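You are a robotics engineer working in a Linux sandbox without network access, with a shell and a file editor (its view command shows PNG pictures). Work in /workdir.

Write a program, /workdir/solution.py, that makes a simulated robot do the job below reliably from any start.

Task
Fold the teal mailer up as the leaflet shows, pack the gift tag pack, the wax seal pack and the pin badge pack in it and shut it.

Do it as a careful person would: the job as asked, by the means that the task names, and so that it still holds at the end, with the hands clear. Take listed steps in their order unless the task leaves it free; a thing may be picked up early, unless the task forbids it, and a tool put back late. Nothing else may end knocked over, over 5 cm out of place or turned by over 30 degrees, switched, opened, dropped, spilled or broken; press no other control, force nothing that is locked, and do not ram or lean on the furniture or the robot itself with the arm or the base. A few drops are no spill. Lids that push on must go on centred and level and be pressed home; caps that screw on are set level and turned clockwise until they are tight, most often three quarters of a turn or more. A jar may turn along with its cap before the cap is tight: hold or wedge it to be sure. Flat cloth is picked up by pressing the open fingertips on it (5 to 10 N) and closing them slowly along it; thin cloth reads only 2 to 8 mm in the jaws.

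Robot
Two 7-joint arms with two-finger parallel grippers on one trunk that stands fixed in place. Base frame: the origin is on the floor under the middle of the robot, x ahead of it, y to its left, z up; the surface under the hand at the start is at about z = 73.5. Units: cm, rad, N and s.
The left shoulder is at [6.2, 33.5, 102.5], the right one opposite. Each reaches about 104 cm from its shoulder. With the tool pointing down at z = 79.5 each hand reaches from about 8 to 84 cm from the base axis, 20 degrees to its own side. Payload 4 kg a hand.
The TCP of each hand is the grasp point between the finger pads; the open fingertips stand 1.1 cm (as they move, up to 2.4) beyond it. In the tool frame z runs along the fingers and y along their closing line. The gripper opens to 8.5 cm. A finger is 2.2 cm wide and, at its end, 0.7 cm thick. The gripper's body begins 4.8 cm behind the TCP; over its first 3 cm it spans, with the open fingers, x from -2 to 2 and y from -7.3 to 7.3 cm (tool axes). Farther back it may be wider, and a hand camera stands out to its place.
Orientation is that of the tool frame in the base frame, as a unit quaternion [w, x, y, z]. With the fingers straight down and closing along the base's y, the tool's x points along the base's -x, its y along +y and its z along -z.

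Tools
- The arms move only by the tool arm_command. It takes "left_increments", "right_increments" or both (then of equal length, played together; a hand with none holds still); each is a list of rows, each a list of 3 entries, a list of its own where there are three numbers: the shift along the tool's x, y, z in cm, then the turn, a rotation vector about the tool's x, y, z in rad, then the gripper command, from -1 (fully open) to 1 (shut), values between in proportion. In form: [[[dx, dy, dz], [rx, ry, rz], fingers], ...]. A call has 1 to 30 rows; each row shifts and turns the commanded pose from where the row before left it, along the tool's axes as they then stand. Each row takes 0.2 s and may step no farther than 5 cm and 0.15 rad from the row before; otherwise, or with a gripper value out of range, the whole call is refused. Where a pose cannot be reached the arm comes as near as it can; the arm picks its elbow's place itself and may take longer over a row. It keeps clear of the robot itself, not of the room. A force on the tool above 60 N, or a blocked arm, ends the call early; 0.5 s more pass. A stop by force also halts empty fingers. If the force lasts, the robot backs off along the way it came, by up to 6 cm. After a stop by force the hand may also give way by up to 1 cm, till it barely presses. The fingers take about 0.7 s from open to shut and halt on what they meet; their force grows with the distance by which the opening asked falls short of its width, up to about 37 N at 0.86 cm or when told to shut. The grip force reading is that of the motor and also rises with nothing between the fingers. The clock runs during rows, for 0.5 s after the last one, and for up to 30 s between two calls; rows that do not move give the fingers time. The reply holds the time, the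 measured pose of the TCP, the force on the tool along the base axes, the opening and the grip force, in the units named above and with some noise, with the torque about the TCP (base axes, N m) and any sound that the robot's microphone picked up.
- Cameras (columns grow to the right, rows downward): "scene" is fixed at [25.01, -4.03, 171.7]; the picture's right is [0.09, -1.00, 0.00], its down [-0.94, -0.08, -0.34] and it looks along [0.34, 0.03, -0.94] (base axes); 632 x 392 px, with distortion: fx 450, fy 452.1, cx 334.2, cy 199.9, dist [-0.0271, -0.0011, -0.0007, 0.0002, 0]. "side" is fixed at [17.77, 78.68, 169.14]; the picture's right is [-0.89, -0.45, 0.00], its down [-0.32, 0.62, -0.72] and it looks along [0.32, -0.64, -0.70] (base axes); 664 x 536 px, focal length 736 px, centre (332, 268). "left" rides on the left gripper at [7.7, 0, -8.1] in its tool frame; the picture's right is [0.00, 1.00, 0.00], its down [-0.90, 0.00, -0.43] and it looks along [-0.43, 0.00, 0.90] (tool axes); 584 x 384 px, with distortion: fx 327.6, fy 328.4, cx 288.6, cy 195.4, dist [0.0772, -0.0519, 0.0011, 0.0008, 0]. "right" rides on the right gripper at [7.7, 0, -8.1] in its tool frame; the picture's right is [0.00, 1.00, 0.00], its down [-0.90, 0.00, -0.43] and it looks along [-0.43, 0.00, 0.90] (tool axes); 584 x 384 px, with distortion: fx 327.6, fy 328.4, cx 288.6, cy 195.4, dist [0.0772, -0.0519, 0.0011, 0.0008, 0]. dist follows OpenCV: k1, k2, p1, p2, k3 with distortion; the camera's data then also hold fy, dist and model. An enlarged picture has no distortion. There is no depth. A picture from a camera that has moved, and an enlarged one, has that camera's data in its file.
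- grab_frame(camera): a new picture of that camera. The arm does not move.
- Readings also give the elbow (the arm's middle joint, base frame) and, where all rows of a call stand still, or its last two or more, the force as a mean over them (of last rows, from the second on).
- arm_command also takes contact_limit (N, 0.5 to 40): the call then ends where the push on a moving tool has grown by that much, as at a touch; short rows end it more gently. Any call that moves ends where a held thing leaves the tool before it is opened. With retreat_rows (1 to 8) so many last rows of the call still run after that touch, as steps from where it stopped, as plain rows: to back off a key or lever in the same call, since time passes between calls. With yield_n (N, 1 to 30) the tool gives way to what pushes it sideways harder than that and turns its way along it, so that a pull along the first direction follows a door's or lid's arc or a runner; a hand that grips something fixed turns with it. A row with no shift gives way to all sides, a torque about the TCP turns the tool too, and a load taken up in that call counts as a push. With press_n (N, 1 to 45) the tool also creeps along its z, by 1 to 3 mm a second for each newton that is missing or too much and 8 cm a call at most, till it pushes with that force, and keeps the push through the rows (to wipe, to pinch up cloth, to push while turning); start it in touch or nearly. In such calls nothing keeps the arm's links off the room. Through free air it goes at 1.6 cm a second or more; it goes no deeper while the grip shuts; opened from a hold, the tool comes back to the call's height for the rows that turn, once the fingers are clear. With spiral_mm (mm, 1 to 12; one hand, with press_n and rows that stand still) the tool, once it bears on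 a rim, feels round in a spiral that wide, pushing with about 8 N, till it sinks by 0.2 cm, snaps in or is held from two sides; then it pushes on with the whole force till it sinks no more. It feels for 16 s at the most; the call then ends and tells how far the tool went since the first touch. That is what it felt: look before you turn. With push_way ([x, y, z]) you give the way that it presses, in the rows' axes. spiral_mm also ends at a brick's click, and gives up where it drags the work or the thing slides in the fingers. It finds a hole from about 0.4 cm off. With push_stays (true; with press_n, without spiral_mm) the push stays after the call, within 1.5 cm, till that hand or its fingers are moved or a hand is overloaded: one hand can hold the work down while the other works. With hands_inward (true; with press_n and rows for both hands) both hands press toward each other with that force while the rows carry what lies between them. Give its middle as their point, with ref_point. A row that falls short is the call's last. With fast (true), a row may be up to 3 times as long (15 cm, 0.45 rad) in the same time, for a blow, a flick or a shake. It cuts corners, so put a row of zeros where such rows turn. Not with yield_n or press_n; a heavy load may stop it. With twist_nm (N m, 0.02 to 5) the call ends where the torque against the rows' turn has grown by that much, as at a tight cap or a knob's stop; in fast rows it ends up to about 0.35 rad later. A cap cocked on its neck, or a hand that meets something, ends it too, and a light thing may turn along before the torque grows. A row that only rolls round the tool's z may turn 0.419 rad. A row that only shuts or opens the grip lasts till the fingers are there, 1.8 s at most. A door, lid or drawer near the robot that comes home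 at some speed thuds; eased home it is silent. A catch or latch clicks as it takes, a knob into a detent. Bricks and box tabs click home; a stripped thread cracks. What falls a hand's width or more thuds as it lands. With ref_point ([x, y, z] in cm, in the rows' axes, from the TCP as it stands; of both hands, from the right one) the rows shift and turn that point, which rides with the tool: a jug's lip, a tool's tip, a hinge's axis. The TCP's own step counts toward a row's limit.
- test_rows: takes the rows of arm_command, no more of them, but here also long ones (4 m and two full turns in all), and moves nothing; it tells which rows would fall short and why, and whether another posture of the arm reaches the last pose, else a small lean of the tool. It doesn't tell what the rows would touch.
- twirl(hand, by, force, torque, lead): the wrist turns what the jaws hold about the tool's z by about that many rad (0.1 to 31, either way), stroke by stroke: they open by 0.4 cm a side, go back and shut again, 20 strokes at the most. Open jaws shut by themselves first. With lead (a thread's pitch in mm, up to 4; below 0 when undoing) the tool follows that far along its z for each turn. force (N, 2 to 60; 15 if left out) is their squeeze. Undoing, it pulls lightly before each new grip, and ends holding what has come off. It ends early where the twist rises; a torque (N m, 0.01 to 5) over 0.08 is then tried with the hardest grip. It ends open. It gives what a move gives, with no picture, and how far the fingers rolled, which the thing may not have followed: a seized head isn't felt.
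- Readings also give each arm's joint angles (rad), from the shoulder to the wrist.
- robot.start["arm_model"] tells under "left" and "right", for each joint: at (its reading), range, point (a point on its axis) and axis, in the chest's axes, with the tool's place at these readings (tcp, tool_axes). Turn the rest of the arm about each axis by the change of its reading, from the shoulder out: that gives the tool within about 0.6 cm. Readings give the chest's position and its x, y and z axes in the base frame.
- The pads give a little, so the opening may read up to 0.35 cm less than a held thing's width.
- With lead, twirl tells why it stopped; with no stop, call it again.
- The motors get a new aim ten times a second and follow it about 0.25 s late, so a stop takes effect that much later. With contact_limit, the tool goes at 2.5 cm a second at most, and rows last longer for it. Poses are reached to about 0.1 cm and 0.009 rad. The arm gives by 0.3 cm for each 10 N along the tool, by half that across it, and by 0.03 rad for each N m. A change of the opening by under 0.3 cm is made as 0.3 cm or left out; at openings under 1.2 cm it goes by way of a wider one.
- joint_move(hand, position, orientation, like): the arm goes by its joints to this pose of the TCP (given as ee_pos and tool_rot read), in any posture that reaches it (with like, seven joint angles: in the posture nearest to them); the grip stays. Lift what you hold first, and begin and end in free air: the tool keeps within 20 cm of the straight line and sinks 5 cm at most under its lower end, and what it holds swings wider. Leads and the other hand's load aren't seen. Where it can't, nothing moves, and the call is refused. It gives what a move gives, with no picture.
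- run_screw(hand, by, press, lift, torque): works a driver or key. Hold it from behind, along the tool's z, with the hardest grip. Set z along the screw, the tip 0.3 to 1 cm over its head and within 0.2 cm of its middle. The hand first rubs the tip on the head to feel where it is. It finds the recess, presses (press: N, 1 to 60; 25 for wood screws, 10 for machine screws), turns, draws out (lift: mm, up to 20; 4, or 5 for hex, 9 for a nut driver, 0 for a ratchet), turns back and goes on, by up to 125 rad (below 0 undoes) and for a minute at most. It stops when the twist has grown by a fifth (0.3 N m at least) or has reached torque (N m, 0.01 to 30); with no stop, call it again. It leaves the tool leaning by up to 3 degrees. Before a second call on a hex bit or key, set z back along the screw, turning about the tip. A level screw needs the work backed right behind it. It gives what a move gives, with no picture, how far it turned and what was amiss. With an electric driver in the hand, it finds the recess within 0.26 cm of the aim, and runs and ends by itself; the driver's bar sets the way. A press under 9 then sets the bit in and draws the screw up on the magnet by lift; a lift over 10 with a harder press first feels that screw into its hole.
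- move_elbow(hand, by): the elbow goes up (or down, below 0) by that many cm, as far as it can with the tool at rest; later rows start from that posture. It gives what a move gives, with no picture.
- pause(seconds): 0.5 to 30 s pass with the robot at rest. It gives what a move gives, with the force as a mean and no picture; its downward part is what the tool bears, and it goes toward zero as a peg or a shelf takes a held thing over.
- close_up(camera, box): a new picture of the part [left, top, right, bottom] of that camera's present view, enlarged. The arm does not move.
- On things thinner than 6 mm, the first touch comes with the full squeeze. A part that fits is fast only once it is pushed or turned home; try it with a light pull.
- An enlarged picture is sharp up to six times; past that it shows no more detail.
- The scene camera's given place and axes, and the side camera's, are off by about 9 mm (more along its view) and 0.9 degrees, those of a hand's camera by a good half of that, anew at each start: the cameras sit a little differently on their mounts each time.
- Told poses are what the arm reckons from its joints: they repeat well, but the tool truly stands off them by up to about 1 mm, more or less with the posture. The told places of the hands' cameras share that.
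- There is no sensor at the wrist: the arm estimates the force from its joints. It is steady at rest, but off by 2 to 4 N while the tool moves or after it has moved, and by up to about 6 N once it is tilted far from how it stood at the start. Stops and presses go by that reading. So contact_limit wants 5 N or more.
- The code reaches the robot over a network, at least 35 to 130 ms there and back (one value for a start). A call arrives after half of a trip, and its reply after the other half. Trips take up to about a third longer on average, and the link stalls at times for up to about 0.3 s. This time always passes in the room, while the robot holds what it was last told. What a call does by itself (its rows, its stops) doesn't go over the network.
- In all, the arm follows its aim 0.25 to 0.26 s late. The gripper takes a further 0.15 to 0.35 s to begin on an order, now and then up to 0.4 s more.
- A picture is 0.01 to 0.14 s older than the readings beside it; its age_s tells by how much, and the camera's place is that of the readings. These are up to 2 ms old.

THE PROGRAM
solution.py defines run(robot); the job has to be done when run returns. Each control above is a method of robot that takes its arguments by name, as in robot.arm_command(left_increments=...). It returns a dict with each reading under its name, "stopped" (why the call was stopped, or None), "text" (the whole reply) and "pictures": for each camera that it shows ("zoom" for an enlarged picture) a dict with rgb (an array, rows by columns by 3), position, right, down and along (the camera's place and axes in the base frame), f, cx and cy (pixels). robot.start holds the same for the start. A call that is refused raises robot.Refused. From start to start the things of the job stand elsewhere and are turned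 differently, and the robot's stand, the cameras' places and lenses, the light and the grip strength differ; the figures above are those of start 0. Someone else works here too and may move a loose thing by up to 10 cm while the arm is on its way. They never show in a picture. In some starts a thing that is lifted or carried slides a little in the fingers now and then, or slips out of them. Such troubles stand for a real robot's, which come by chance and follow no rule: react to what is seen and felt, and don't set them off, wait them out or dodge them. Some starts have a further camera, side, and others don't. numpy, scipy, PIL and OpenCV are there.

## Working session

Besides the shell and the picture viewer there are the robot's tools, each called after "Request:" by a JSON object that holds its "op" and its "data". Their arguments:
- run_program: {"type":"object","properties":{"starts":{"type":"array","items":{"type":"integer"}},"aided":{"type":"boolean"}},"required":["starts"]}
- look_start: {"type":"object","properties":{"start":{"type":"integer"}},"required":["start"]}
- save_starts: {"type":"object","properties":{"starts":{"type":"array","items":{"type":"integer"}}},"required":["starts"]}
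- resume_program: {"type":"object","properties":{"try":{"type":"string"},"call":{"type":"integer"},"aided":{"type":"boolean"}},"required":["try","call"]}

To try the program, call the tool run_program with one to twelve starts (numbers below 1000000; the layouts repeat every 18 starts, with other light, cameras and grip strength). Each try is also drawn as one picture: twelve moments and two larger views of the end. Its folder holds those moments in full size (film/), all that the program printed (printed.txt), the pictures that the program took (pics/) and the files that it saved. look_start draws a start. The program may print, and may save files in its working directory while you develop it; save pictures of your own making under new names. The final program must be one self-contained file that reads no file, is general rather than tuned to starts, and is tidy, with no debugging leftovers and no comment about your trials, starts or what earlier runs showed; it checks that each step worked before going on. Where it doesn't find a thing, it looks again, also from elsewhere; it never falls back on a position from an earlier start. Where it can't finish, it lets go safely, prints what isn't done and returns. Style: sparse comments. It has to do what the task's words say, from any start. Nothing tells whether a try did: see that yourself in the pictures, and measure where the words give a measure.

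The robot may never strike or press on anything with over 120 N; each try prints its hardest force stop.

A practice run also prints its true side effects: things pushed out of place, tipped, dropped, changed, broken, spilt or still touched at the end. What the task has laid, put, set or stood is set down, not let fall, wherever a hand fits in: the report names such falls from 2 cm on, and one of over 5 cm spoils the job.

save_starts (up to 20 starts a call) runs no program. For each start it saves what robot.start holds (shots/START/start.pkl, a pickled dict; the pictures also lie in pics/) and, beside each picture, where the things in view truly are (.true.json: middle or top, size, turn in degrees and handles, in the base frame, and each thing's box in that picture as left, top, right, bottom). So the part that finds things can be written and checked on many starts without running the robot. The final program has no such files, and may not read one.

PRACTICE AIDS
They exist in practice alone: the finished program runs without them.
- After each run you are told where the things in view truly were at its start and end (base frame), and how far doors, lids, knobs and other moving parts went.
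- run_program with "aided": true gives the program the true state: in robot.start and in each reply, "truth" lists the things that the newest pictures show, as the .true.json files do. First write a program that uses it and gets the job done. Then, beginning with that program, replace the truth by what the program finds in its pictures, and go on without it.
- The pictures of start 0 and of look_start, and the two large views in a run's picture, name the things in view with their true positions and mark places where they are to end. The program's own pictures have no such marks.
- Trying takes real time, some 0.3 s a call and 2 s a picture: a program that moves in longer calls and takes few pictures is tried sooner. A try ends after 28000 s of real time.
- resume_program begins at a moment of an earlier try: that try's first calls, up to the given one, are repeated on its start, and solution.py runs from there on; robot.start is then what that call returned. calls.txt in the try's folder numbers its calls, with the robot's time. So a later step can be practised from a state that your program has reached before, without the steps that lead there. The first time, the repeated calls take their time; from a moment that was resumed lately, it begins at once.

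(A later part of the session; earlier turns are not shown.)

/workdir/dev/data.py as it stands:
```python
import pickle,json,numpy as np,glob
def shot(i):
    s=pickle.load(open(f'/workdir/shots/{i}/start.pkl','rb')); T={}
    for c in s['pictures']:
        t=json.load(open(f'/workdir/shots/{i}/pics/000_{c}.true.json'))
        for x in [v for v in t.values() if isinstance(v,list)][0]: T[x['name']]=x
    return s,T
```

```bash
cd /workdir; cat dev/job.py
```

```text
CAMERAS = {'left': 0.5, 'right': 0.5, 'scene': 0.9}  # how far each may sit off its told place, in cm and degrees
REACHES = [3, 3, 2, 2, 1.2, 1.2, 0.7, 0.7, 0.4, 0.4]


class Eyes:
    """Follows the mailer and the packs in the pictures."""

    def __init__(self, H):
        self.H, self.views, self.packs = H, [], {}
        self.errors = {camera: np.zeros(6) for camera in CAMERAS}
        self.state = np.r_[57.0, np.zeros(1 + len(CARD.names))]

    def angle(self, panel):
        return self.state[2 + CARD.names.index(panel)]

    def shoot(self, cameras=CAMERAS):
        self.H.note(self.H.robot.pause(seconds=0.5))
        balls = robot_balls(self.H)
        self.views = [View(self.H.robot.grab_frame(camera=camera)['pictures'][camera],
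                           np.eye(3) if camera == 'scene' else None, self.errors[camera], balls) for camera in cameras]
        return self.views

    def find(self, views):
        """Finds the flat mailer anywhere on the table, and from it how the cameras sit."""
        for error in self.errors.values():
            error[:] = 0
        state = search(search(self.state, views, 21, 3, range(0, 360, 12)), views, 3, 1, range(-8, 9, 4))
        state[2] = (state[2] + 180) % 360 - 180
        cameras = [(self.errors[camera], np.full(6, spread)) for camera, spread in CAMERAS.items()]
        self.state, _, share = fit(state, np.r_[5, 5, 8, np.full(len(state) - 3, 0.2)], views, REACHES, cameras=cameras)
        return share

    def look(self, folds=(), place=None):
        """Measures the mailer anew. `folds` names the panels that were worked on, with the angles meant."""
        guess, views = self.state.copy(), self.shoot()
        if place:
            guess[:3] = *place.o[:2], place.yaw
        panels = [CARD.names.index(panel) for panel in folds]
        guess[[2 + i for i in panels]] = [folds[panel] for panel in folds]
        still = ~CARD.carries[panels].any(0)[CARD.owner]
        spread = np.r_[3, 3, 5, np.full(len(guess) - 3, 3)]
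        best = 0, guess
        for start in (guess, self.state, None):
            if start is None:
                start = search(search(guess, views, 14, 2, range(-40, 41, 8)), views, 1.5, 0.75, (-4, 0, 4))
            state = fit(np.r_[start[:3], guess[3:]], spread, views, REACHES[2:], still)[0]
            for i in sorted(panels):
                state[2 + i] = scan(state, views, i, range(-30, 126, 5))
            state, _, share = fit(state, spread, views, REACHES[4:])
            best = max(best, (share, state), key=lambda found: found[0])
            if share > 0.65:
                break
        require(best[0] > 0.35, 'the mailer is not to be made out')
        self.share, self.state = best
        return frame(self.state)

    def spot(self, name, views, centre, span, close=False):
        """The pack's frame, if one of the views shows it within `span` of `centre`."""
        score, P, view = max(((*spot_pack(view, name, centre, span, close), view) for view in views), key=lambda hit: hit[0])
        if score > 0.25:
            self.packs[name] = spot_pack(view, name, P.o, 7, True)[1] or P
            return self.packs[name]


POSTURE = {LEFT: [0, 0.5, -0.6, 1.4, 0.3, 1.3, 2.5], RIGHT: [-0.4, 0.6, -1.0, 1.45, 0.45, 1.4, 2.5]}
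SHOULDER = {s: A([6.2, s * 33.5, TABLE]) for s in HAND}
REACH = 69.5
MIDDLE = A([62, -3, TABLE])


def reach(p, s):
    return np.linalg.norm((p - SHOULDER[s])[..., :2], axis=-1)


def heading(p, s):
    x, y, _ = p - SHOULDER[s]
    return np.degrees(np.arctan2(y, x))


class Job:
    def __init__(self, robot):
        self.H = Hands(robot)
        self.E = Eyes(self.H)
        self.table = self.goal = self.bench = None
        self.holder = None  # the hand that pins the mailer down
        self.folds = {}  # the panels being worked on
        self.level = 0.3  # height of what is packed
        self.attempt = 0

    @property
    def B(self):
        return frame(self.E.state)

    def insist(self, step, *args):
        """Runs a step till it has worked, letting go and looking anew after each failure."""
        self.folds = {}
        for self.attempt in range(5):
            try:
                if self.attempt:
                    self.withdraw()
                    if self.table:
                        self.E.look(self.folds)
                step(*args)
                return True
            except (Trouble, self.H.robot.Refused) as trouble:
                print('Trouble:', trouble)
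        return False

    def withdraw(self):
        x, y, yaw = self.E.state[:3]
        F = Frame([np.clip(x + (0, 4, -4)[self.attempt % 3], 44, 60), y, TABLE], np.clip(yaw, -10, 10))
        holder, self.holder = self.holder, None
        for s in sorted(HAND, key=lambda s: s == holder or 0.1 < self.H.width(s) < 0.9):
            retreat(self.H, F, s)

    def check(self, panel, least):
        self.E.look(self.folds)
        require(self.E.angle(panel) > least, f'{panel} stands at {self.E.angle(panel):.0f} degrees')

    def pin(self, s):
        """Has this hand hold the mailer down, or none."""
        old, self.holder = self.holder, s
        if s and s != old:
            hold_side(self.H, self.B, s)
        if old and s != old:
            rise(self.H, old)
            self.H.go({old: [lookout(self.B, old)]}, 4.5)

    def survey(self):
        H, E = self.H, self.E
        for s in HAND:
            H.travel(s, Frame([48 + 3 * self.attempt, s * 26, TABLE])([0, 0, 28], lean(), H.width(s)), POSTURE[s])
        views = E.shoot()
        E.find(views)
        x, y, _ = self.B.point([4, 0, 0])
        H.go({s: [lookout(Frame([np.clip(x, 45, 58), np.clip(y, -15, 15), TABLE]), s)] for s in HAND}, 4.5)
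        views = views + E.shoot()
        require(E.find(views) > 0.7, 'the flat mailer is not to be made out')
        T = Table(views, E.state)
        for name in PACKS:
            E.spot(name, views, MIDDLE, 45)
        for name in PACKS:
            T.bare |= T.distance(T.cover([outline_of(name, E.packs.get(name) or self.hunt(name))])) < 1.5
        right, left = T.stretch(E.state[1])
        y = max(min(E.state[1], left - 24), right + 36)
        self.table, self.goal = T, Frame([np.clip(50.5, T.edge + 5, T.edge + 9), y, TABLE])
        self.bench = Frame([max(self.goal.o[0], T.edge + 7, 46), y, TABLE])

    def hand_for(self, P):
        return LEFT if P.o[1] > self.B.o[1] else RIGHT

    def beside(self, s, p):
        """The nearest place to `p` at which a hand passes the upright lid."""
        return A([p[0], self.B.o[1] + s * max(26, s * (p[1] - self.B.o[1])), p[2]])

    def fly(self, s, pose):
        way = [(self.beside(s, p), M, width) for p, M, width in (self.H.here(s), pose)]
        self.H.go({s: way + [pose]}, 4.5)

    def packed(self, P):
        return (abs(self.B.local(P.o))[:2] < [HALF_X, HALF_Y]).all() and self.E.angle(('outer', LEFT)) > 45

    def hunt(self, name):
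        """Looks for a pack in the box and all over the table, from one place after another."""
        for s, x in ((None, 0), (LEFT, 48), (RIGHT, 48), (LEFT, 64), (RIGHT, 64)):
            if s:
                self.fly(s, Frame([x, self.B.o[1] + s * 27, TABLE])([0, 0, 20], lean(), 7))
            views = self.E.shoot()
            P = self.E.spot(name, views, self.B.o + self.level * EZ, 11, True)
            if P and self.packed(P) or self.E.spot(name, views, MIDDLE, 45):
                return self.E.packs[name]
        raise Trouble(f'the {name} is not to be found')

    def approach(self, name):
        """Brings a hand over the pack, raking it in if need be. Returns the hand and the pack's frame."""
        H, E = self.H, self.E
        for _ in range(7):
            P = E.packs[name]
            s = self.hand_for(P)
            far = reach(P.o, s) > REACH
            F = Frame(P.o, heading(P.o, s) if far else s * ((s * P.yaw + 35) % 180 - 35))
            self.fly(s, F([62 - reach(P.o, s), 0, 19] if far else [0, 0, 10], lean(), PACKS[name][1] + 1.8))
            Q = E.spot(name, E.shoot([HAND[s]]), P.o, 16)
            if not Q:
                Q, before = self.hunt(name), H.tip(s)
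                if np.linalg.norm((before - F.o)[:2]) > 3 and not far:
                    continue
            twist = (Q.yaw - P.yaw + 90) % 180 - 90
            if np.linalg.norm(Q.o - P.o) < 3 and abs(twist) < 25:
                if not far:
                    return s, Frame(Q.o, F.yaw + twist)
                self.haul(name, s)
        raise Trouble(f'the {name} is out of reach')

    def others(self, name):
        return self.table.cover(outline_of(other, P) for other, P in self.E.packs.items() if other != name)

    def haul(self, name, s):
        """Rakes a pack into reach along the clearest way."""
        T, P = self.table, self.E.packs[name]
        taken, r = T.blank(self.B) | self.others(name) | ~T.bare, reach(P.o, s)

        def plan(veer):
            F, by = Frame(P.o, heading(P.o, s) - s * veer), r * cos(veer) - np.sqrt(66 ** 2 - (r * sin(veer)) ** 2)
            way = [Frame(F.point([-x, 0, 0]), P.yaw) for x in np.linspace(0, by, 8)]
            return (T.cover(outline_of(name, Q) for Q in way) & taken).sum() + abs(veer), F, by, way[-1]

        veers = [veer for veer in range(-20, 31, 10) if veer <= max(0, 35 + s * heading(P.o, s))]
        _, F, by, self.E.packs[name] = min(map(plan, veers), key=lambda found: found[0])
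        depth = F.local(outline_of(name, P))[:, 0].max()
        tilt = next((a for a in range(12, 40, 2) if reach(F.point([depth + 2.5 - 33 * sin(a), 0, 0]), s) < 69), 40)
        rake(self.H, s, F, depth, by, tilt)

    def clearance(self):
        """How far each place on the table lies outside the room that the folding needs."""
        T, B, C = self.table, self.B, self.goal
        swept = T.blank(*(between(B, C, f) for f in np.linspace(0, 1, 8))) & ~T.blank(B)
        sides = T.cover(between(C, swung(C, s, T.edge), f).point(flat(rectangle(-6, 6, -22.5, 22.5))) for s in HAND for f in (0.5, 1))
        lid = T.cover([self.bench.point(flat(rectangle(6, 8, -13.5, 13.5)))])
        return np.min([T.distance(swept) - 1.5, T.distance(T.blank(C) | sides) - 2.5, T.distance(lid) - 8.5], 0)

    def parking(self, name, s):
        T = self.table
        room = np.min([self.clearance(), T.distance(~T.bare | self.others(name)) - 2.5, T.distance(T.blank(self.B)) - 1], 0)
        room = cv2.erode(room, np.ones([int(size / T.CELL) for size in PACKS[name][:2]], np.uint8))
        score = np.minimum(room, 1) - np.linalg.norm(T.grid - self.E.packs[name].o, axis=2) / 30
        score[(abs(reach(T.grid, s) - 51) > 17) | (s * (T.grid[..., 1] - self.goal.o[1]) < 15)] = -np.inf
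        return Frame(T.grid.reshape(-1, 3)[score.argmax()])

    def park(self, name):
        H = self.H
        s, P = self.approach(name)
        F = self.parking(name, s)
        pick(H, s, P, name)
        H.go({s: [over(P, 0, 0, 2.4, name), over(F, 0, 0, 2.4, name)]}, 4, True)
        self.E.packs[name] = F
        require(lower(H, s, 0) < 1.3, 'something lies under the pack')
        let_go(H, s)

    def in_place(self):
        x, y, _ = self.goal.local(self.B.o)
        return abs(x) < 0.9 and abs(y) < 1.5 and abs(self.B.yaw) < 3

    def slide(self):
        """Drags the mailer to its place; the fingers' give makes it lag a little."""
        C = self.goal
        drag(self.H, self.B, Frame(C.o + 0.4 * unit(C.o - self.B.o), C.yaw))
        self.E.look(place=C)

    def arrange(self):
        """Sets the mailer square, its front over the table's edge, with the packs in reach and out of its way."""
        E, T, parked = self.E, self.table, set()
        for _ in range(10):
            for name, P in E.packs.items():
                E.spot(name, E.views, P.o, 16)
            room = self.clearance()
            far = [name for name, P in E.packs.items() if reach(P.o, self.hand_for(P)) > REACH]
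            near = [name for name, P in E.packs.items() if name not in parked and room[T.cover([outline_of(name, P)])].min() < 0]
            if far:
                self.approach(far[0])
            elif near:
                self.park(near[0])
                parked.add(near[0])
            elif self.in_place():
                return
            else:
                self.slide()
                continue
            E.look()
        raise Trouble('the mailer does not stay in its place')

    def overhang(self):
        if self.B.point([-12.12, 0, 0])[0] > self.table.edge - 1.7 or abs(self.B.yaw) > 7 or np.linalg.norm(self.B.o - self.goal.o) > 3:
            self.pin(None)
            self.slide()
            require(self.in_place(), 'the mailer is not at the edge')

    def back(self):
        H, E, wall = self.H, self.E, WALL[BACK]
        if E.angle(wall) > 80:
            return
        self.overhang()
        if E.angle(wall) < 22:
            self.folds = {wall: 34}
            lift_base(H, self.B)
            hold_side(H, self.B, RIGHT, 27)
            self.holder = RIGHT
            self.check(wall, 22)
        self.pin(RIGHT)
        self.folds = {wall: 82, **{('ear', s, BACK): -16 for s in HAND}}
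        back_wall(H, self.B)
        self.check(wall, 76)

    def front(self):
        H, wall = self.H, WALL[FRONT]
        self.overhang()
        self.pin(RIGHT)
        self.folds = {wall: 75}
        raise_front(H, self.B)
        self.check(wall, 50)
        self.folds = {wall: 83, **{('ear', s, FRONT): -14 for s in HAND}}
        crease_front(H, self.B)
        self.check(wall, 79 - 2 * self.attempt)

    def ear(self, s, k):
        self.pin(-s)
        self.folds = {('ear', s, k): 90}
        ear(self.H, self.B, s, k)
        self.check(('ear', s, k), 70)

    def side(self, s):
        H, E = self.H, self.E
        panels = [(part, s) for part in ('outer', 'top', 'inner')]
        by_lid = E.angle(('outer', -s)) < 45 and self.attempt != 2
        self.pin(None)
        if E.angle(panels[0]) < 30:
            hold_front(H, self.B, -s)
            self.folds = dict(zip(panels, (50, 40, 5)))
            curl_side(H, self.B, self.bench, s, self.table.edge)
            if by_lid:
                free_front(H, self.bench, -s)
            E.look(self.folds, self.bench)
            require(E.angle(panels[0]) > 30, 'the side flap did not come up')
        elif not by_lid:
            hold_front(H, self.B, -s)
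        B = self.B
        if by_lid:
            hold_lid(H, B, -s, self.lid_angles(), (91, 82))
        self.folds = dict(zip(panels, (90, 85, 95)))
        roll_side(H, B, s)
        clicked = lock_side(H, B, s)
        if by_lid:
            free_lid(H, B, -s, 82)
        else:
            free_front(H, B, -s)
        self.check(panels[0], 70 if clicked else 82)

    def lid_angles(self):
        wall = self.E.angle(WALL[BACK])
        return wall, wall + self.E.angle('lid')

    def fits(self, name):
        corners = self.B.local(outline_of(name, self.E.packs[name]))
        return corners[:, 0].min() > -5.2 and corners[:, 0].max() < 6.1 and abs(corners[:, 1]).max() < 7

    def pack(self, name):
        H, E = self.H, self.E
        if self.attempt:
            self.hunt(name)
        if not self.fits(name):
            s, P = self.approach(name)
            pick(H, s, P, name)
            z = TABLE + 7.6 - P.o[2] if self.packed(P) else 2.4
            H.go({s: [over(P, 0, 0, z, name), over(Frame(self.beside(s, P.o), P.yaw), 0, 0, z, name)]}, 4, True)
            self.stow(s, name)
            H.go({s: [self.B([-3, s * 14, 14], lean(), 7), lookout(self.B, s)]}, 4.5)
            E.look()
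            require(E.spot(name, E.views, self.B.o + self.level * EZ, 9, True) and self.fits(name), f'the {name} does not lie in the box')
        if abs(self.B.local(E.packs[name].o)[1]) < 3:
            self.level += PACK_HEIGHT

    def stow(self, s, name):
        """Carries the held pack low to the box's side, over the wall, and sets it on what is packed."""
        H, E = self.H, self.E
        for _ in range(3):
            H.go({s: [over(self.B, -2, s * 25, 2.4, name)]}, 4, True)
            B = E.look()
            require(holds_pack(H, s), f'the {name} slipped out')
            score, P = spot_pack(E.views[s == RIGHT], name, H.tip(s) - 0.4 * EZ, 7, True)
            slid = B.local(P.o)[0] - B.local(H.tip(s))[0] if score > 0.15 else 0
            way = [over(B, -2, s * 16, 7.6, name), over(B, -1.5, s * 2, 7.6, name), over(B, 0.4 - slid, 0, 7.6, name)]
            H.go({s: way}, 4, True)
            if lower(H, s, self.level) < self.level + 1.3:
                return let_go(H, s)
            H.go({s: way[::-1]}, 3, True)
        H.go({s: [over(self.B, -2, s * 25, 2.4, name)]}, 4, True)
        raise Trouble(f'the {name} does not go in')

    def flaps(self):
        H, E = self.H, self.E
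        B = self.B
        self.folds = {'tuck': 50, **{('wing', s): 100 for s in HAND}}
        hold_lid(H, B, LEFT, self.lid_angles(), (89, 90))
        tuck(H, B, RIGHT)
        right = wing(H, B, RIGHT, True)
        free_lid(H, B, LEFT, 90)
        H.go({LEFT: wing(H, B, LEFT, False), RIGHT: right})
        E.look(self.folds)
        require(E.angle('tuck') > 30 and min(E.angle(('wing', s)) for s in HAND) > 80, 'a flap of the lid is not folded')

    def close(self):
        self.folds = {'lid': 90, 'tuck': 90}
        s = LEFT if self.B.o[1] > 1 else RIGHT
        backstop(self.H, self.B, -s)
        shut(self.H, self.B, s, 182 - self.lid_angles()[1])
        self.check('lid', 83)


def run(robot):
    job = Job(robot)
    steps = [('finding the mailer and the packs', job.survey), ('making room', job.arrange),
             ('the back wall', job.back), ('the front wall', job.front),
             *((f'the ear of the {WALL[k]} on the {HAND[s]}', job.ear, s, k) for s, k in ((LEFT, FRONT), (LEFT, BACK), (RIGHT, BACK), (RIGHT, FRONT))),
             *((f'the {HAND[s]} side wall', job.side, s) for s in (RIGHT, LEFT)),
             *((f'packing the {name}', job.pack, name) for name in PACKS),
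             ("the lid's flaps", job.flaps), ('shutting the lid', job.close)]
    for i, (_, *step) in enumerate(steps):
        if not job.insist(*step):
            try:
                job.withdraw()
            except (Trouble, robot.Refused) as trouble:
                print('Trouble:', trouble)
            print('Not done:', '; '.join(what for what, *_ in steps[i:]))
            return
    print('The mailer is folded, packed and shut.')
```

```bash
cd /workdir; cat dev/moves.py; cat dev/tap.py dev/vt.py
```

```text
LID, LID_LENGTH = A([6.2, 0, 6.46]), 11.29


def flank(s, deg):
    """Tool reaching in from the side, camera on top."""
    return lean(s * deg, 0, [0, -s, 1])


def lookout(B, s):
    return B([-1, s * 23, 18], flank(s, 50), 7)


def on_wall(k, angle, h, y, out=0.0):
    """The point `h` up the front or back wall and `out` off its outer face."""
    return A([k * (HALF_X + h * cos(angle) + out * sin(angle)), y, 0.15 + h * sin(angle) - out * cos(angle)])


def press(H, s, force, way=-EZ, rows=3, stay=True):
    H.go({s: [H.here(s)] * rows}, press_n=force, push_stays=stay, push_way=(H.cmd[s][1].T @ unit(way)).tolist())


def crease(H, s, way):
    press(H, s, 45, way, 15, False)
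    press(H, s, 5, way, 7, False)


def rise(H, *hands):
    H.go({s: [H.here(s, [0, 0, 4])] for s in hands}, 4)


def pinched(H, s, what):
    require(0.1 < H.width(s) < 1.5, f'no hold of the {what}')


def drag(H, B, C):
    """Slides the mailer from B to C under the fingertips of both hands."""
    def spot(F, s, z):
        return F([-0.5, s * 14, z], lean())

    push = dict(press_n=12, push_way=[0, 0, 1])
    H.go({s: [spot(B, s, 12), spot(B, s, 3)] for s in HAND}, 4)
    H.go({s: [spot(B, s, 0.5)] for s in HAND}, 1.3)
    H.go({s: [H.here(s)] * 4 for s in HAND}, **push)
    frames = [between(B, C, f) for f in (0.25, 0.5, 0.75, 1, 1, 1)]
    height = {s: H.tip(s)[2] - TABLE for s in HAND}
    H.go({s: [spot(F, s, height[s]) for F in frames] for s in HAND}, 1.2, **push)
    rise(H, *HAND)
    H.go({s: [C([3, s * 17, 19], lean(), 7)] for s in HAND}, 4)


def hold_side(H, B, s, tilt=0):
    """Pins the mailer down by a side flap; its base may stand up by `tilt` about the back crease."""
    M = flank(s, 40)
    arc = [B([HALF_X + 3.75 - 9.05 * cos(a), s * 17.6, 9.05 * sin(a) + 1], M, 7.5) for a in np.linspace(tilt + 12, 0, 4)]
    H.go({s: [B([1.6, s * 17.6, 11], M, 7.5)] + arc})
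    press(H, s, 35)


def ramp(B, y, edge, up):
    """Pose of a shut hand that carries a card's edge `up` above its fingertips."""
    M = lean(0, 25)
    return B(A([edge[0], y, edge[2]]) + M @ A([1.1, 0, up]), M)


def under_front(B, y):
    """The way down past the overhanging front edge."""
    return [ramp(B, y, [-14.7, 0, 3], 3), ramp(B, y, [-13.2, 0, -1.2], 3)]


def lift_base(H, B):
    """Starts the back crease: holds the back wall down and swings the base up by its overhanging front."""
    M = flank(LEFT, 55)
    H.go({LEFT: [B([8, 12, 18], lean(20, 0, [-0.5, -1, 0])), B([11, 6.5, 10], M)], RIGHT: [ramp(B, -3, [-13, 0, 15], 3)]}, 4.5)
    H.go({LEFT: [B([11, 6.5, 3], M), B([11, 6.5, 1.2], M)]}, 4)
    press(H, LEFT, 25)
    arc = [ramp(B, 1, [HALF_X - (18.5 - b * b / 7000) * cos(b), 0, 18.3 * sin(b)], 3) for b in range(0, 89, 8)]
    H.go({RIGHT: under_front(B, 0) + arc})
    H.go({RIGHT: arc[-2:3:-2] + [ramp(B, -2, [-14, 0, 12], 3), ramp(B, -6, [-12.5, 0, 20], 3)]}, 4)
    rise(H, LEFT)
    H.go({LEFT: [B([12, 14, 8], M), B([15, 21, 7], flank(LEFT, 66))],
          RIGHT: [B([-6, -16, 18], lean(-20, 0, [-0.3, 1, 0]), 3), B([1.6, -17.6, 11], flank(RIGHT, 40), 7.5)]}, 4.5)


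def back_wall(H, B):
    """Reaches under the half-raised back wall and folds it far over, so that it springs back to upright."""
    def at(angle, h, y, out, tilt, yaw):
        return B(on_wall(BACK, angle, h, y, out), turn(EZ, -yaw) @ flank(LEFT, tilt))

    under = [at(28, 11, 19, 2.8, 66, 0), at(28, 11, 11.5, 2.8, 66, 0), at(42, 10, 10.5, 2, 68, 8), at(55, 8.2, 8.8, 1.5, 70, 14)]
    over = [at(70, 6.2, 7.6, 1.2, 69, 23), at(85, 5.6, 7.3, 1, 66, 30), at(100, 5.4, 7, 1, 60, 31), at(116, 5.5, 6.3, 1, 50, 24),
            at(130, 5.6, 5.4, 1.1, 41, 12), at(142, 5.7, 4.8, 1.1, 34, 0)]
    H.go({LEFT: [B([15, 21, 7], flank(LEFT, 66))] + under + over})
    crease(H, LEFT, B.M @ [-0.2, 0, -1])
    H.go({LEFT: over[::-1] + [at(62, 6, 9, 2.5, 58, 14), at(62, 6.5, 19, 3, 58, 0)]})
    H.go({LEFT: [lookout(B, LEFT)]}, 4.5)


def on_front(B, angle, h):
    return ramp(B, -4, on_wall(FRONT, angle, h, 0, 0.15), 0)


def raise_front(H, B):
    H.go({LEFT: [B([-10, 10, 14], lean(15, 15, [-0.8, -1, 0])), ramp(B, -4, [-15, 0, 7], 3)]}, 4.5)
    arc = [ramp(B, -4, on_wall(FRONT, a, 6.7, 0, 0.15), 3) for a in (0, 15, 30, 45, 60)]
    H.go({LEFT: under_front(B, -4) + arc + [on_front(B, 75, 4.2)]})


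def crease_front(H, B):
    arc = [on_front(B, a, h) for a, h in ((90, 4.4), (105, 4.6), (122, 4.9), (138, 5.2))]
    H.go({LEFT: arc})
    crease(H, LEFT, B.M @ [0.15, 0, -1])
    H.go({LEFT: arc[::-1] + [on_front(B, 75, 4.2), ramp(B, -4, [-11, 0, 5], 0), ramp(B, -4, [-12, 0, 10], 0)]})
    H.go({LEFT: [B([-11, 10, 14], lean(15, 10, [-1, -1, 0])), lookout(B, LEFT)]}, 4.5)


def flap_poses(B, s, k, hinge, M):
    """Poses for folding a flap that is hinged upright at `hinge` toward the box's middle.

    The working fingertip stands `u` inside the flap's wall and `v` beyond the hinge;
    the other finger keeps `gap` outside the wall."""
    across = M[:, 1] * np.sign(M[0, 1]) * k

    def at(u, v, gap=None):
        tip = A(hinge) + [-k * u, s * (v + 1.1 * abs(M[1, 0])), 0]
        width = 1.3 if gap is None else (u + 0.15 + gap) * abs(across[0]) + max(-v, 0) * abs(across[1])
        return B(tip + across * width / 2, M, width)

    fold = [at(3.3 * sin(a) - 0.3, 3.3 * cos(a), 2) for a in (15, 40, 65, 90, 112)] + [at(2.6, -2.6, 1.5), at(1.9, -3.5, 0.5)]
    return at, fold, at(0.65, -3.5, 0.1)


def ear(H, B, s, k):
    """Folds the ear flat against its wall, from where it springs back to square."""
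    if k == BACK:
        M = turn(EZ, s * 16) @ flank(s, 66)
        at, fold, flat = flap_poses(B, s, k, [6.2, s * EAR_Y, 3], M)
        near, start = B([6, s * 21, 10], flank(s, 55), 3), [at(-7, 7), at(-7, 1), at(-5.5, 1.2), at(-2.4, 2.8)]
    else:
        M = flank(s, 25)
        at, fold, flat = flap_poses(B, s, k, [-6.15, s * EAR_Y, 2.4], M)
        near, start = B([-7, s * 18, 11], flank(s, 35), 3), [at(-4.6, -4), at(-4.4, -1.5), at(-3.9, 0.8), at(-2.4, 2.6)]
    H.go({s: [near, (start[0][0] + 6 * EZ, M, 1.3)]}, 4.5)
    H.go({s: start + fold + [flat] * 3})
    H.go({s: [at(2.8, -3.5, 1.5)] * 2 + [at(4, -1, 2), at(4.4, 2.5, 2), B([0, s * 18, 11], flank(s, 45), 7)]})


def front_grip(B, s, width=0.0, back=0.0):
    M = flank(s, 30)
    return B(A([-HALF_X, s * 3.8, 3]) - M[:, 2] * back, M, width)


def hold_front(H, B, s):
    H.go({s: [B([-3, s * 13, 14], flank(s, 28), 5), front_grip(B, s, 5, 7)]}, 4)
    H.go({s: [front_grip(B, s, 5)] + [front_grip(B, s)] * 3})
    pinched(H, s, 'front wall')


def free_front(H, B, s):
    H.go({s: [front_grip(B, s, 3)] * 3 + [front_grip(B, s, 3, 7), lookout(B, s)]}, 4)


def swung(D, s, edge):
    """The place at which the corner of a side flap sticks out over the table's edge."""
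    return Frame([edge + 4.7, *D.o[1:]], s * 11)


def curl_side(H, B, D, s, edge):
    """Swings the side flap out over the table's edge, picks it up there and bends it over. Ends with the box at D."""
    C, M = swung(D, s, edge), flank(s, 42)

    def at(F, x, y, z):
        N = turn(EZ, -F.yaw) @ M
        return F(A([x, s * y, z]) - N[:, 0] * 1.1, N)

    out = [between(B, C, f) for f in (0.5, 1)]
    H.go({s: [at(F, -4.5, 27.5, 7) for F in out], -s: [front_grip(F, -s) for F in out]}, 2.5)
    H.go({s: [at(C, -4.5, 24, 0.5), at(C, -4.5, 21.4, -2.3), at(C, -4.5, 20.8, -2.2)]})
    way = [(between(D, C, f), x, HALF_Y + r * cos(a), r * sin(a)) for f, x, a, r in (
        (1, -4.5, 5, 11.5), (1, -4.3, 20, 11.2), (0.7, -3.8, 35, 10.9), (0.3, -3, 50, 10.7), (0, -2.2, 65, 10.5),
        (0, -1.4, 80, 10.3), (0, -0.7, 95, 10.1))]
    H.go({s: [at(*w) for w in way] + [at(D, 0, 5.8, 8.8), at(D, 0, 4.9, 7.8)], -s: [front_grip(w[0], -s) for w in way]})
    H.go({s: [at(D, 0, 6.5, 10), at(D, 0, 11, 12), D([0, s * 23, 13], M, 3), lookout(D, s)]}, 3.5)


def straddle_side(B, s, y, z, tilt, width):
    """Pose that straddles a side wall, given by the fingertip inside the box."""
    M = lean(s * tilt, 12)
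    return B(A([0, s * y, z]) + M[:, 1] * s * width / 2, M, width)


def roll_side(H, B, s):
    """Raises the outer wall and rolls the inner wall over the ears."""
    def tips(inner, outer):
        d = A(inner) - outer
        return straddle_side(B, s, *inner, np.degrees(np.arctan2(d[1], -d[0])), np.hypot(*d))

    H.go({s: [B([0, s * 24, 11], lean(s * 35, 0, [-1, -s * 0.8, 0]), 3), straddle_side(B, s, 19, 8.2, 44, 8.4)]}, 4)
    H.go({s: [straddle_side(B, s, *w, 8.4) for w in ((14.5, 8.2, 44), (11.5, 8.6, 38), (9.4, 8.2, 30))]})
    for w in (((8, 7.8), (12.7, 4.6)), ((6.4, 7.6), (10.9, 4.5)), ((5.2, 7.2), (9.65, 4.2)), ((5.1, 5.8), (9.55, 3.6))):
        H.go({s: [tips(*w)] * 2}, 1.5)


def lock_side(H, B, s):
    """Pushes the inner wall out and down till its two tabs have clicked into the slots."""
    before = H.clicks
    for w in ((5.5, 4, 8, 4.1), (6.1, 2.3, -3, 3.7), (7, 2.25, -8, 3.05), (7.8, 2.3, -8, 2.25), (8.3, 2.35, -8, 1.7)):
        H.go({s: [straddle_side(B, s, *w)] * 2})
    for z in (2.4, 1.3, 2.6, 1.2, 2.6, 1.1):
        if H.clicks < before + 2:
            H.go({s: [straddle_side(B, s, 8.6, z, -8, 1.26)] * 2}, 0.6)
    H.go({s: [straddle_side(B, s, 6.6, 2, 0, 5)] * 3 + [straddle_side(B, s, 6, 9, 0, 8)]})
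    H.go({s: [B([-2, s * 18, 15], lean(s * 25, 5, [-1, -s, 0]), 7), lookout(B, s)]}, 4.5)
    return H.clicks >= before + 2


def lid_grip(B, s, wall, lid, width=0.0, back=0.0, down=0.0):
    """Pose that takes the lid across its wing, with the back wall and the lid at these angles to the table."""
    M = turn(EY, 90 - lid) @ flank(s, 60)
    return B(on_wall(BACK, wall, 6.3, s * 6) + [7.3 * cos(lid), 0, 7.3 * sin(lid) - down] - M[:, 2] * back, M, width)


def hold_lid(H, B, s, now, then):
    """Takes the lid, bears down on it and sets the back wall and the lid to new angles."""
    H.go({s: [lid_grip(B, s, *now, 7, 12)]}, 4)
    H.go({s: [lid_grip(B, s, *now, 7)] + [lid_grip(B, s, *now)] * 3})
    pinched(H, s, 'lid')
    H.go({s: [lid_grip(B, s, *now, down=0.7)] * 2 + [lid_grip(B, s, *then, down=0.7)] * 2})


def free_lid(H, B, s, lid):
    H.go({s: [lid_grip(B, s, 88, lid, down=0.2)] + [lid_grip(B, s, 88, lid, 4.5)] * 3 + [lid_grip(B, s, 88, lid, 4.5, 12), lookout(B, s)]})


def tuck(H, B, s):
    M = flank(s, 60)

    def at(angle, out):
        return B(LID + [out * cos(angle) - 3.8 * sin(angle), s * 4, LID_LENGTH + 3.8 * cos(angle) + out * sin(angle)], M)

    H.go({s: [B([5, s * 19, 21], M), B([11, s * 13, 21], M), at(0, 4)]}, 4)
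    H.go({s: [at(a, 1) for a in (0, 25, 50, 75, 100, 100)]})
    H.go({s: [at(75, 1.2), at(50, 2), B([5, s * 12, 24], M), B([3, s * 21, 21], M, 7)]})


def wing(H, B, s, hold):
    """Folds the wing flat onto the lid, squeezing both if it is to `hold` them. Returns the way out."""
    at, fold, flat = flap_poses(B, s, BACK, LID + [0, s * WING_Y, 5.6], flank(s, 60))
    H.go({s: [at(-1, 11), at(-5, 9), at(-5, 3), at(-2.4, 3.2)]}, 4)
    H.go({s: fold + [(*flat[:2], 0) if hold else flat] * 3})
    return [at(2.6, -3.5, 0.3)] * 2 + [at(3.8, -1.5, 0.3), at(4.2, 1, 0.3), at(4.2, 3, 1.5), at(4.2, 9, 2), lookout(B, s)]


def backstop(H, B, s):
    M = lean(s * 38, -20)
    H.go({s: [B([9, s * 20, 13], lean(s * 45, -10, [-1, -s, 0])), B([12, s * 13, 9], M), B([11, s * 5, 5.5], M), B([7.9, s * 5, 5.2], M)]}, 4)


def shut(H, B, s, opened):
    """Takes the lid's front corner between two fingers, steers the tuck flap in and presses the lid home."""
    def corner(lid):
        return A([6.9, -s * 4, 6.43]) + LID_LENGTH * A([-cos(lid), 0, sin(lid)])

    def by_rear(tip, forward, width):
        return B(tip - A([cos(forward), 0, sin(forward)]) * width / 2, lean(0, forward, -s * EY), width)

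    def straddle(lid, fold, r, forward, slack=0.0):
        a = lid - fold
        front = A([-r * cos(a) + 0.15 * sin(a), 0, r * sin(a) + 0.15 * cos(a)])
        gap = min(8.4, (0.15 - front @ [sin(lid), 0, cos(lid)]) / sin(lid + forward) + slack)
        return by_rear(corner(lid) + front + A([cos(forward), 0, sin(forward)]) * gap, forward, gap)

    def on_lid(lid, forward):
        return by_rear(corner(lid) + [3.2 * cos(lid), 0, 0.15 - 3.2 * sin(lid)], forward, 4.6)

    p, M, width = straddle(opened, 48, 4.2, 0, 5)
    H.go({s: [(p + B.M @ [0, s * 18, 5], B.M @ flank(s, 25), 8.4), (p + 3 * EZ, M, width)]}, 4)
    for lid, *rest in ((opened, 52, 4.2, 0, 5), (82, 70, 4.2, 0, 4), (69, 86, 4.2, 5, 2.5), (56, 100, 4, 14, 1),
                       (44, 111, 3.7, 22, 0.2), (33, 116, 3.4, 25), (23, 113, 3.1, 25)):
        H.go({s: [straddle(min(lid, opened), *rest)] * 2}, 2)
    H.go({s: [on_lid(19, 10), on_lid(13, -6), on_lid(4, -10)]}, 1.5)
    press(H, s, 10, rows=6, stay=False)
    rise(H, s)
    H.go({s: [H.here(s, [0, s * 3, 8]), lookout(B, s)], -s: [H.here(-s, [2, -s * 3, 3]), B([8, -s * 20, 14], lean(-s * 45, -5, [-1, s, 0]), 3), lookout(B, -s)]})


def rake(H, s, F, depth, by, tilt):
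    """Reaches over a pack, which ends `depth` beyond F, and pulls it in along F's x."""
    def at(x, z):
        return F([depth + x, 0, z], lean(0, tilt), 3)

    H.go({s: [at(-depth, 7), at(2.5, 3)]}, 4)
    require(not H.go({s: [at(2.5, 0.6)]}, 0.5, contact_limit=8), 'no room behind the pack')
    H.go({s: [at(1.1 - by, 0.6)]}, 1.5)
    H.go({s: [at(2 - by, 0.6), at(2 - by, 5), F([-by, 0, 12], lean(), 6)]}, 4)


def holds_pack(H, s):
    return 3.8 < H.width(s) < 5.6 and H.grip(s) > 4


def over(F, x, y, z, name):
    """Pose of a hand that holds the pack, light enough not to crush it."""
    return F([x, y, z + 0.4], lean(), PACKS[name][1] - 0.4)


def pick(H, s, P, name):
    wide = PACKS[name][1] + 1.8
    H.go({s: [P([0, 0, 2.8], lean(), wide)]})
    H.go({s: [P([0, 0, 0.4], lean(), wide)]}, 0.5, contact_limit=7)
    require(H.tip(s)[2] < P.o[2] + 0.9, 'no room beside the pack')
    H.go({s: [over(P, 0, 0, 0, name)] * 4})
    require(holds_pack(H, s), 'no hold of the pack')


def lower(H, s, level):
    """Lowers the held pack, expected to land at `level`, till it touches. Returns the level reached."""
    for depth, speed in ((level + 1.2, 0.5), (0, 0.25)):
        if H.go({s: [H.here(s, (TABLE + depth - H.tip(s)[2]) * EZ)]}, speed, True, contact_limit=6):
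            break
    return H.tip(s)[2] - TABLE - 0.4


def let_go(H, s):
    wide = H.width(s) + 1.6
    H.go({s: [H.here(s, width=wide)] * 3 + [H.here(s, (TABLE + 10 - H.tip(s)[2]) * EZ, wide)]}, 4)


def retreat(H, B, s):
    """Sets down or lets go whatever the hand holds and draws it back."""
    if holds_pack(H, s):
        lower(H, s, 0)
    p, M = H.pose(s)
    wide = min(H.width(s) + 2, 8.5)
    H.go({s: [(p, M, wide)] * 3 + [(p - 7 * M[:, 2], M, wide), (p - 8 * M[:, 2] + 4 * EZ, M, wide)]})
    H.go({s: [lookout(B, s)]}, 4)


import builtins, pickle, sys, time, traceback
np.set_printoptions(precision=2, suppress=True, linewidth=250)
REAL = 'SIM' not in globals()
if REAL:
    _log = open('log.txt', 'w'); _calls = open('calls_full.txt', 'w')
    def print(*a, **k):
        builtins.print(*a, **k, file=_log); _log.flush()
        builtins.print('##', *a, **k, file=_calls); _calls.flush()
else:
    _calls = open('/tmp/calls_full.txt', 'w')
TN = {'front wall': 'front wall', 'back wall': 'back wall', 'lid': 'lid', 'tuck': 'tuck flap'}
for s_, h_ in HAND.items():
    TN.update({('ear', s_, FRONT): h_ + ' front ear', ('ear', s_, BACK): h_ + ' back ear', ('wing', s_): h_ + ' lid wing', ('outer', s_): h_ + ' outer wall', ('top', s_): h_ + ' wall top', ('inner', s_): h_ + ' inner wall'})
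def short(k): return ''.join(w[0] for w in k.split()) if ' ' in k else k
def true_state(T):
    st = np.full(19, np.nan); m = T.get('teal mailer')
    if m: st[:3] = *m['centre'][:2], (m['yaw'] + 270) % 360 - 180
    for n, k in TN.items():
        if k in T: st[2 + CARD.names.index(n)] = T[k]['now']
    return st
def brief(T):
    m = T.get('teal mailer')
    o = f"[{m['centre'][0]},{m['centre'][1]},{(m['yaw'] + 270) % 360 - 180:.0f}" + (f" t{m['tilt']:.0f}" if m['tilt'] > 1 else '') + '] ' if m else ''
    return o + ' '.join(f"{short(k)}={t['now']:.0f}" for k, t in sorted(T.items()) if 'now' in t and abs(t['now']) > 2.5)
class Tap:
    def __init__(s, r):
        s.r = r; s.start = r.start; s.Refused = r.Refused; s.fresh = {}; s.n = 0; s.t = 0; s.take(r.start); s.pics = []
    def take(s, r):
        s.now = {t['name'].replace('teal mailer ', ''): t for t in r.get('truth') or []}; s.fresh.update(s.now); s.t = r.get('t', s.t)
    def __getattr__(s, k):
        def f(**a):
            who = [x.name for x in traceback.extract_stack()[:-1] if x.name not in ('go', 'f', 'insist', 'run', '<listcomp>', '<module>', 'wrapped')][-2:]
            try: r = getattr(s.r, k)(**a)
            except s.Refused as e:
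                print('REFUSED', k, who, e); raise
            s.n += 1
            if k in ('arm_command', 'joint_move'): s.fresh = {}
            s.take(r)
            if k == 'grab_frame': return r
            o = f"#{s.n} {'.'.join(who)} t={r['t']} {brief(s.now)}"
            for h in HAND.values():
                if h + '_increments' in a or a.get('hand') == h or np.linalg.norm(r[h + '_force']) > 6:
                    o += f" |{h[0]} {A(r[h + '_ee_pos']).round(1)} F{A(r[h + '_force']).round().astype(int)} w{r[h + '_width']} g{r[h + '_gripper_force']}"
            extra = ' '.join(l for l in r['text'].split('\n') if l.strip() and l.split(':')[0] not in r and not l.startswith(('picture', 'truth')) and 'joints allow' not in l)
            if r.get('heard'): o += f" heard {r['heard']}"
            if k != 'pause': _calls.write(o + '\n')
            if (extra or r['stopped']) and 'as was asked' not in extra or 'thud' in str(r.get('heard')): print(f"  #{s.n} {'.'.join(who)}", r.get('heard') or '', r['stopped'], '/', extra[:200])
            return r
        return f
def wrap(cls, name, after):
    inner = getattr(cls, name)
    def wrapped(self, *a, **k):
        try:
            out = inner(self, *a, **k)
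        except Trouble:
            after(self, None, *a, **k); raise
        after(self, out, *a, **k); return out
    setattr(cls, name, wrapped)
def keep(E, views, *more):
    R = E.H.robot
    if REAL and views:
        pickle.dump(([dict(v.__dict__, rgb=cv2.imencode('.jpg', np.uint8(v.rgb)[..., ::-1], [cv2.IMWRITE_JPEG_QUALITY, 97, cv2.IMWRITE_JPEG_SAMPLING_FACTOR, 0x111111])[1], teal=None) for v in views],
                     E.state.copy(), dict(R.fresh), *more), open(f'v{R.n:03d}.pkl', 'wb'))
def looked(E, out, folds=(), place=None):
    R = E.H.robot; d = E.state - true_state(R.fresh)
    off = ' '.join(f'{short(TN[n])}{d[2 + i]:+.0f}' for i, n in enumerate(CARD.names) if i and abs(d[2 + i]) > (2.5 if 'wall' in n else 7))
    est = ' '.join(f'{short(TN[n])}={E.angle(n):.0f}' + (f"({R.fresh[TN[n]]['now']:.0f})" if TN[n] in R.fresh else '') for n in folds)
    print(f"look #{R.n} t={R.t:.0f} {E.state[:3].round(1)} {getattr(E, 'share', 0):.2f} {est} err{d[:3].round(1)} {off}")
    keep(E, E.views, dict(folds), place and (place.o, place.yaw), getattr(E, 'before', None)); E.before = E.state.copy()
def found(E, out, views):
    R = E.H.robot
    print(f"find #{R.n} t={R.t:.0f} {E.state[:3].round(1)} {out:.2f} err{(E.state - true_state(R.fresh))[:3].round(1)}", *(e.round(1) for e in E.errors.values() if len(views) > 3)); keep(E, views); E.before = E.state.copy()
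def spotted(E, P, name, views, centre, span, close=False):
    t = E.H.robot.fresh.get(name); who = traceback.extract_stack()[-3].name
    if who == 'arrange' and (not P or not t or np.linalg.norm(P.o[:2] - t['centre'][:2]) < .8): return
    print(f"  spot #{E.H.robot.n} {who} {name[:3]}", P and f'{P.o[:2].round(1)} {P.yaw}', (f"err{(P.o[:2] - t['centre'][:2]).round(1)} {(P.yaw - t['yaw'] + 90) % 180 - 90:.0f}" if P else t['centre']) if t else '')
    if not P or len(views) == 1: keep(E, views, name, centre, span)
if 'Job' in globals() and 'WRAPPED' not in globals():
    WRAPPED = 1
    wrap(Eyes, 'look', looked); wrap(Eyes, 'find', found); wrap(Eyes, 'spot', spotted)
    wrap(Job, 'survey', lambda J, out: J.table and print('edge', J.table.edge, 'stretch', J.table.stretch(J.E.state[1]), 'goal', J.goal.o[:2]))
    _insist = Job.insist
    def insist(J, step, *a):
        print(f'== {step.__name__.replace("wrapped", "survey")} {a or ""} #{J.H.robot.n} t={J.H.robot.t:.0f}')
        if step.__name__ == globals().get('STOP'): raise SystemExit
        return _insist(J, step, *a)
    Job.insist = insist
    _run = run
    def run(robot):
        R = Tap(robot)
        try: _run(R)
        except SystemExit: pass
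        except Exception: print(traceback.format_exc())
        print('end', R.t, brief(R.fresh))
import sys,time,os,pickle,glob; sys.path.insert(0,'/workdir/dev')
def load(*fs):
    for f in fs: exec(compile(open(f'/workdir/dev/{f}.py').read(),f,'exec'),globals())
load('core','see')
from data import shot
np.set_printoptions(precision=2,suppress=True,linewidth=220)
class FakeH(Hands):
    def __init__(s,last): s.last=last
def draw(state,view,scale=1,reach=.5):
    im=np.uint8(view.rgb).copy(); im=(255*(im/255)**.7).astype('u1'); im=cv2.resize(im,None,fx=scale,fy=scale)
    o,P,a=CARD.edges(state,view); g=view.offsets(P,a,reach)
    for uv,x in zip(view.pixels(P),g):
        cv2.circle(im,tuple(np.int32((uv+.5)*scale*8-4).tolist()),12,(0,0,255) if abs(x)<.12 else (255,255,0) if abs(x)<.25 else (255,0,0),-1,cv2.LINE_AA,3)
    e=cv2.resize(view.evidence(),im.shape[1::-1],interpolation=0)==0; im[e]=im[e]*.6+A([100,0,100])*.8
    return im
def sheet(name,ims,cols,w=480):
    ims=[cv2.resize(i,(w,int(w*.657)),interpolation=cv2.INTER_AREA) for i in ims]
    while len(ims)%cols: ims.append(ims[0]*0)
    cv2.imwrite(name,np.vstack([np.hstack(ims[i:i+cols]) for i in range(0,len(ims),cols)])[...,::-1])
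import re,json
def readings(run):
    out=[]
    for blk in re.split(r'(?m)^#\d+ ',open(run+'/calls_full.txt').read()):
        d={}
        for l in blk.split('\n'):
            m=re.match(r'((?:left|right)_[a-z_ ]+): (.*)',l)
            if m:
                try: d[m.group(1)]=json.loads(m.group(2))
                except Exception: pass
        if 'left_ee_pos' in d: out.append(d)
    return out
TN={'front wall':'front wall','back wall':'back wall','lid':'lid','tuck':'tuck flap'}
for s_,h_ in HAND.items():
    TN.update({('ear',s_,FRONT):h_+' front ear',('ear',s_,BACK):h_+' back ear',('wing',s_):h_+' lid wing',('outer',s_):h_+' outer wall',('top',s_):h_+' wall top',('inner',s_):h_+' inner wall'})
def true_state(T):
    st=np.full(19,np.nan); m=T.get('teal mailer')
    if m: st[:3]=*m['centre'][:2],(m['yaw']+270)%360-180
    for n,k in TN.items():
        if k in T: st[2+CARD.names.index(n)]=T[k]['now']
    return st
def snapshot(run,name,err):
    P={};T={}
    for c in('left','right','scene'):
        P[c],t=pickle.load(open(f'{run}/{name}_{c}.pkl','rb')); T.update(t)
    def d(r): 
        H=FakeH(r); return sum(np.linalg.norm(H.pose(s)[0]+H.pose(s)[1]@[7.7,0,-8.1]-P[HAND[s]]['position']) for s in HAND)
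    r=min(readings(run),key=d); balls=robot_balls(FakeH(r))
    return [View(P[c],np.eye(3) if c=='scene' else None,err[c],balls) for c in P],true_state(T),T
```

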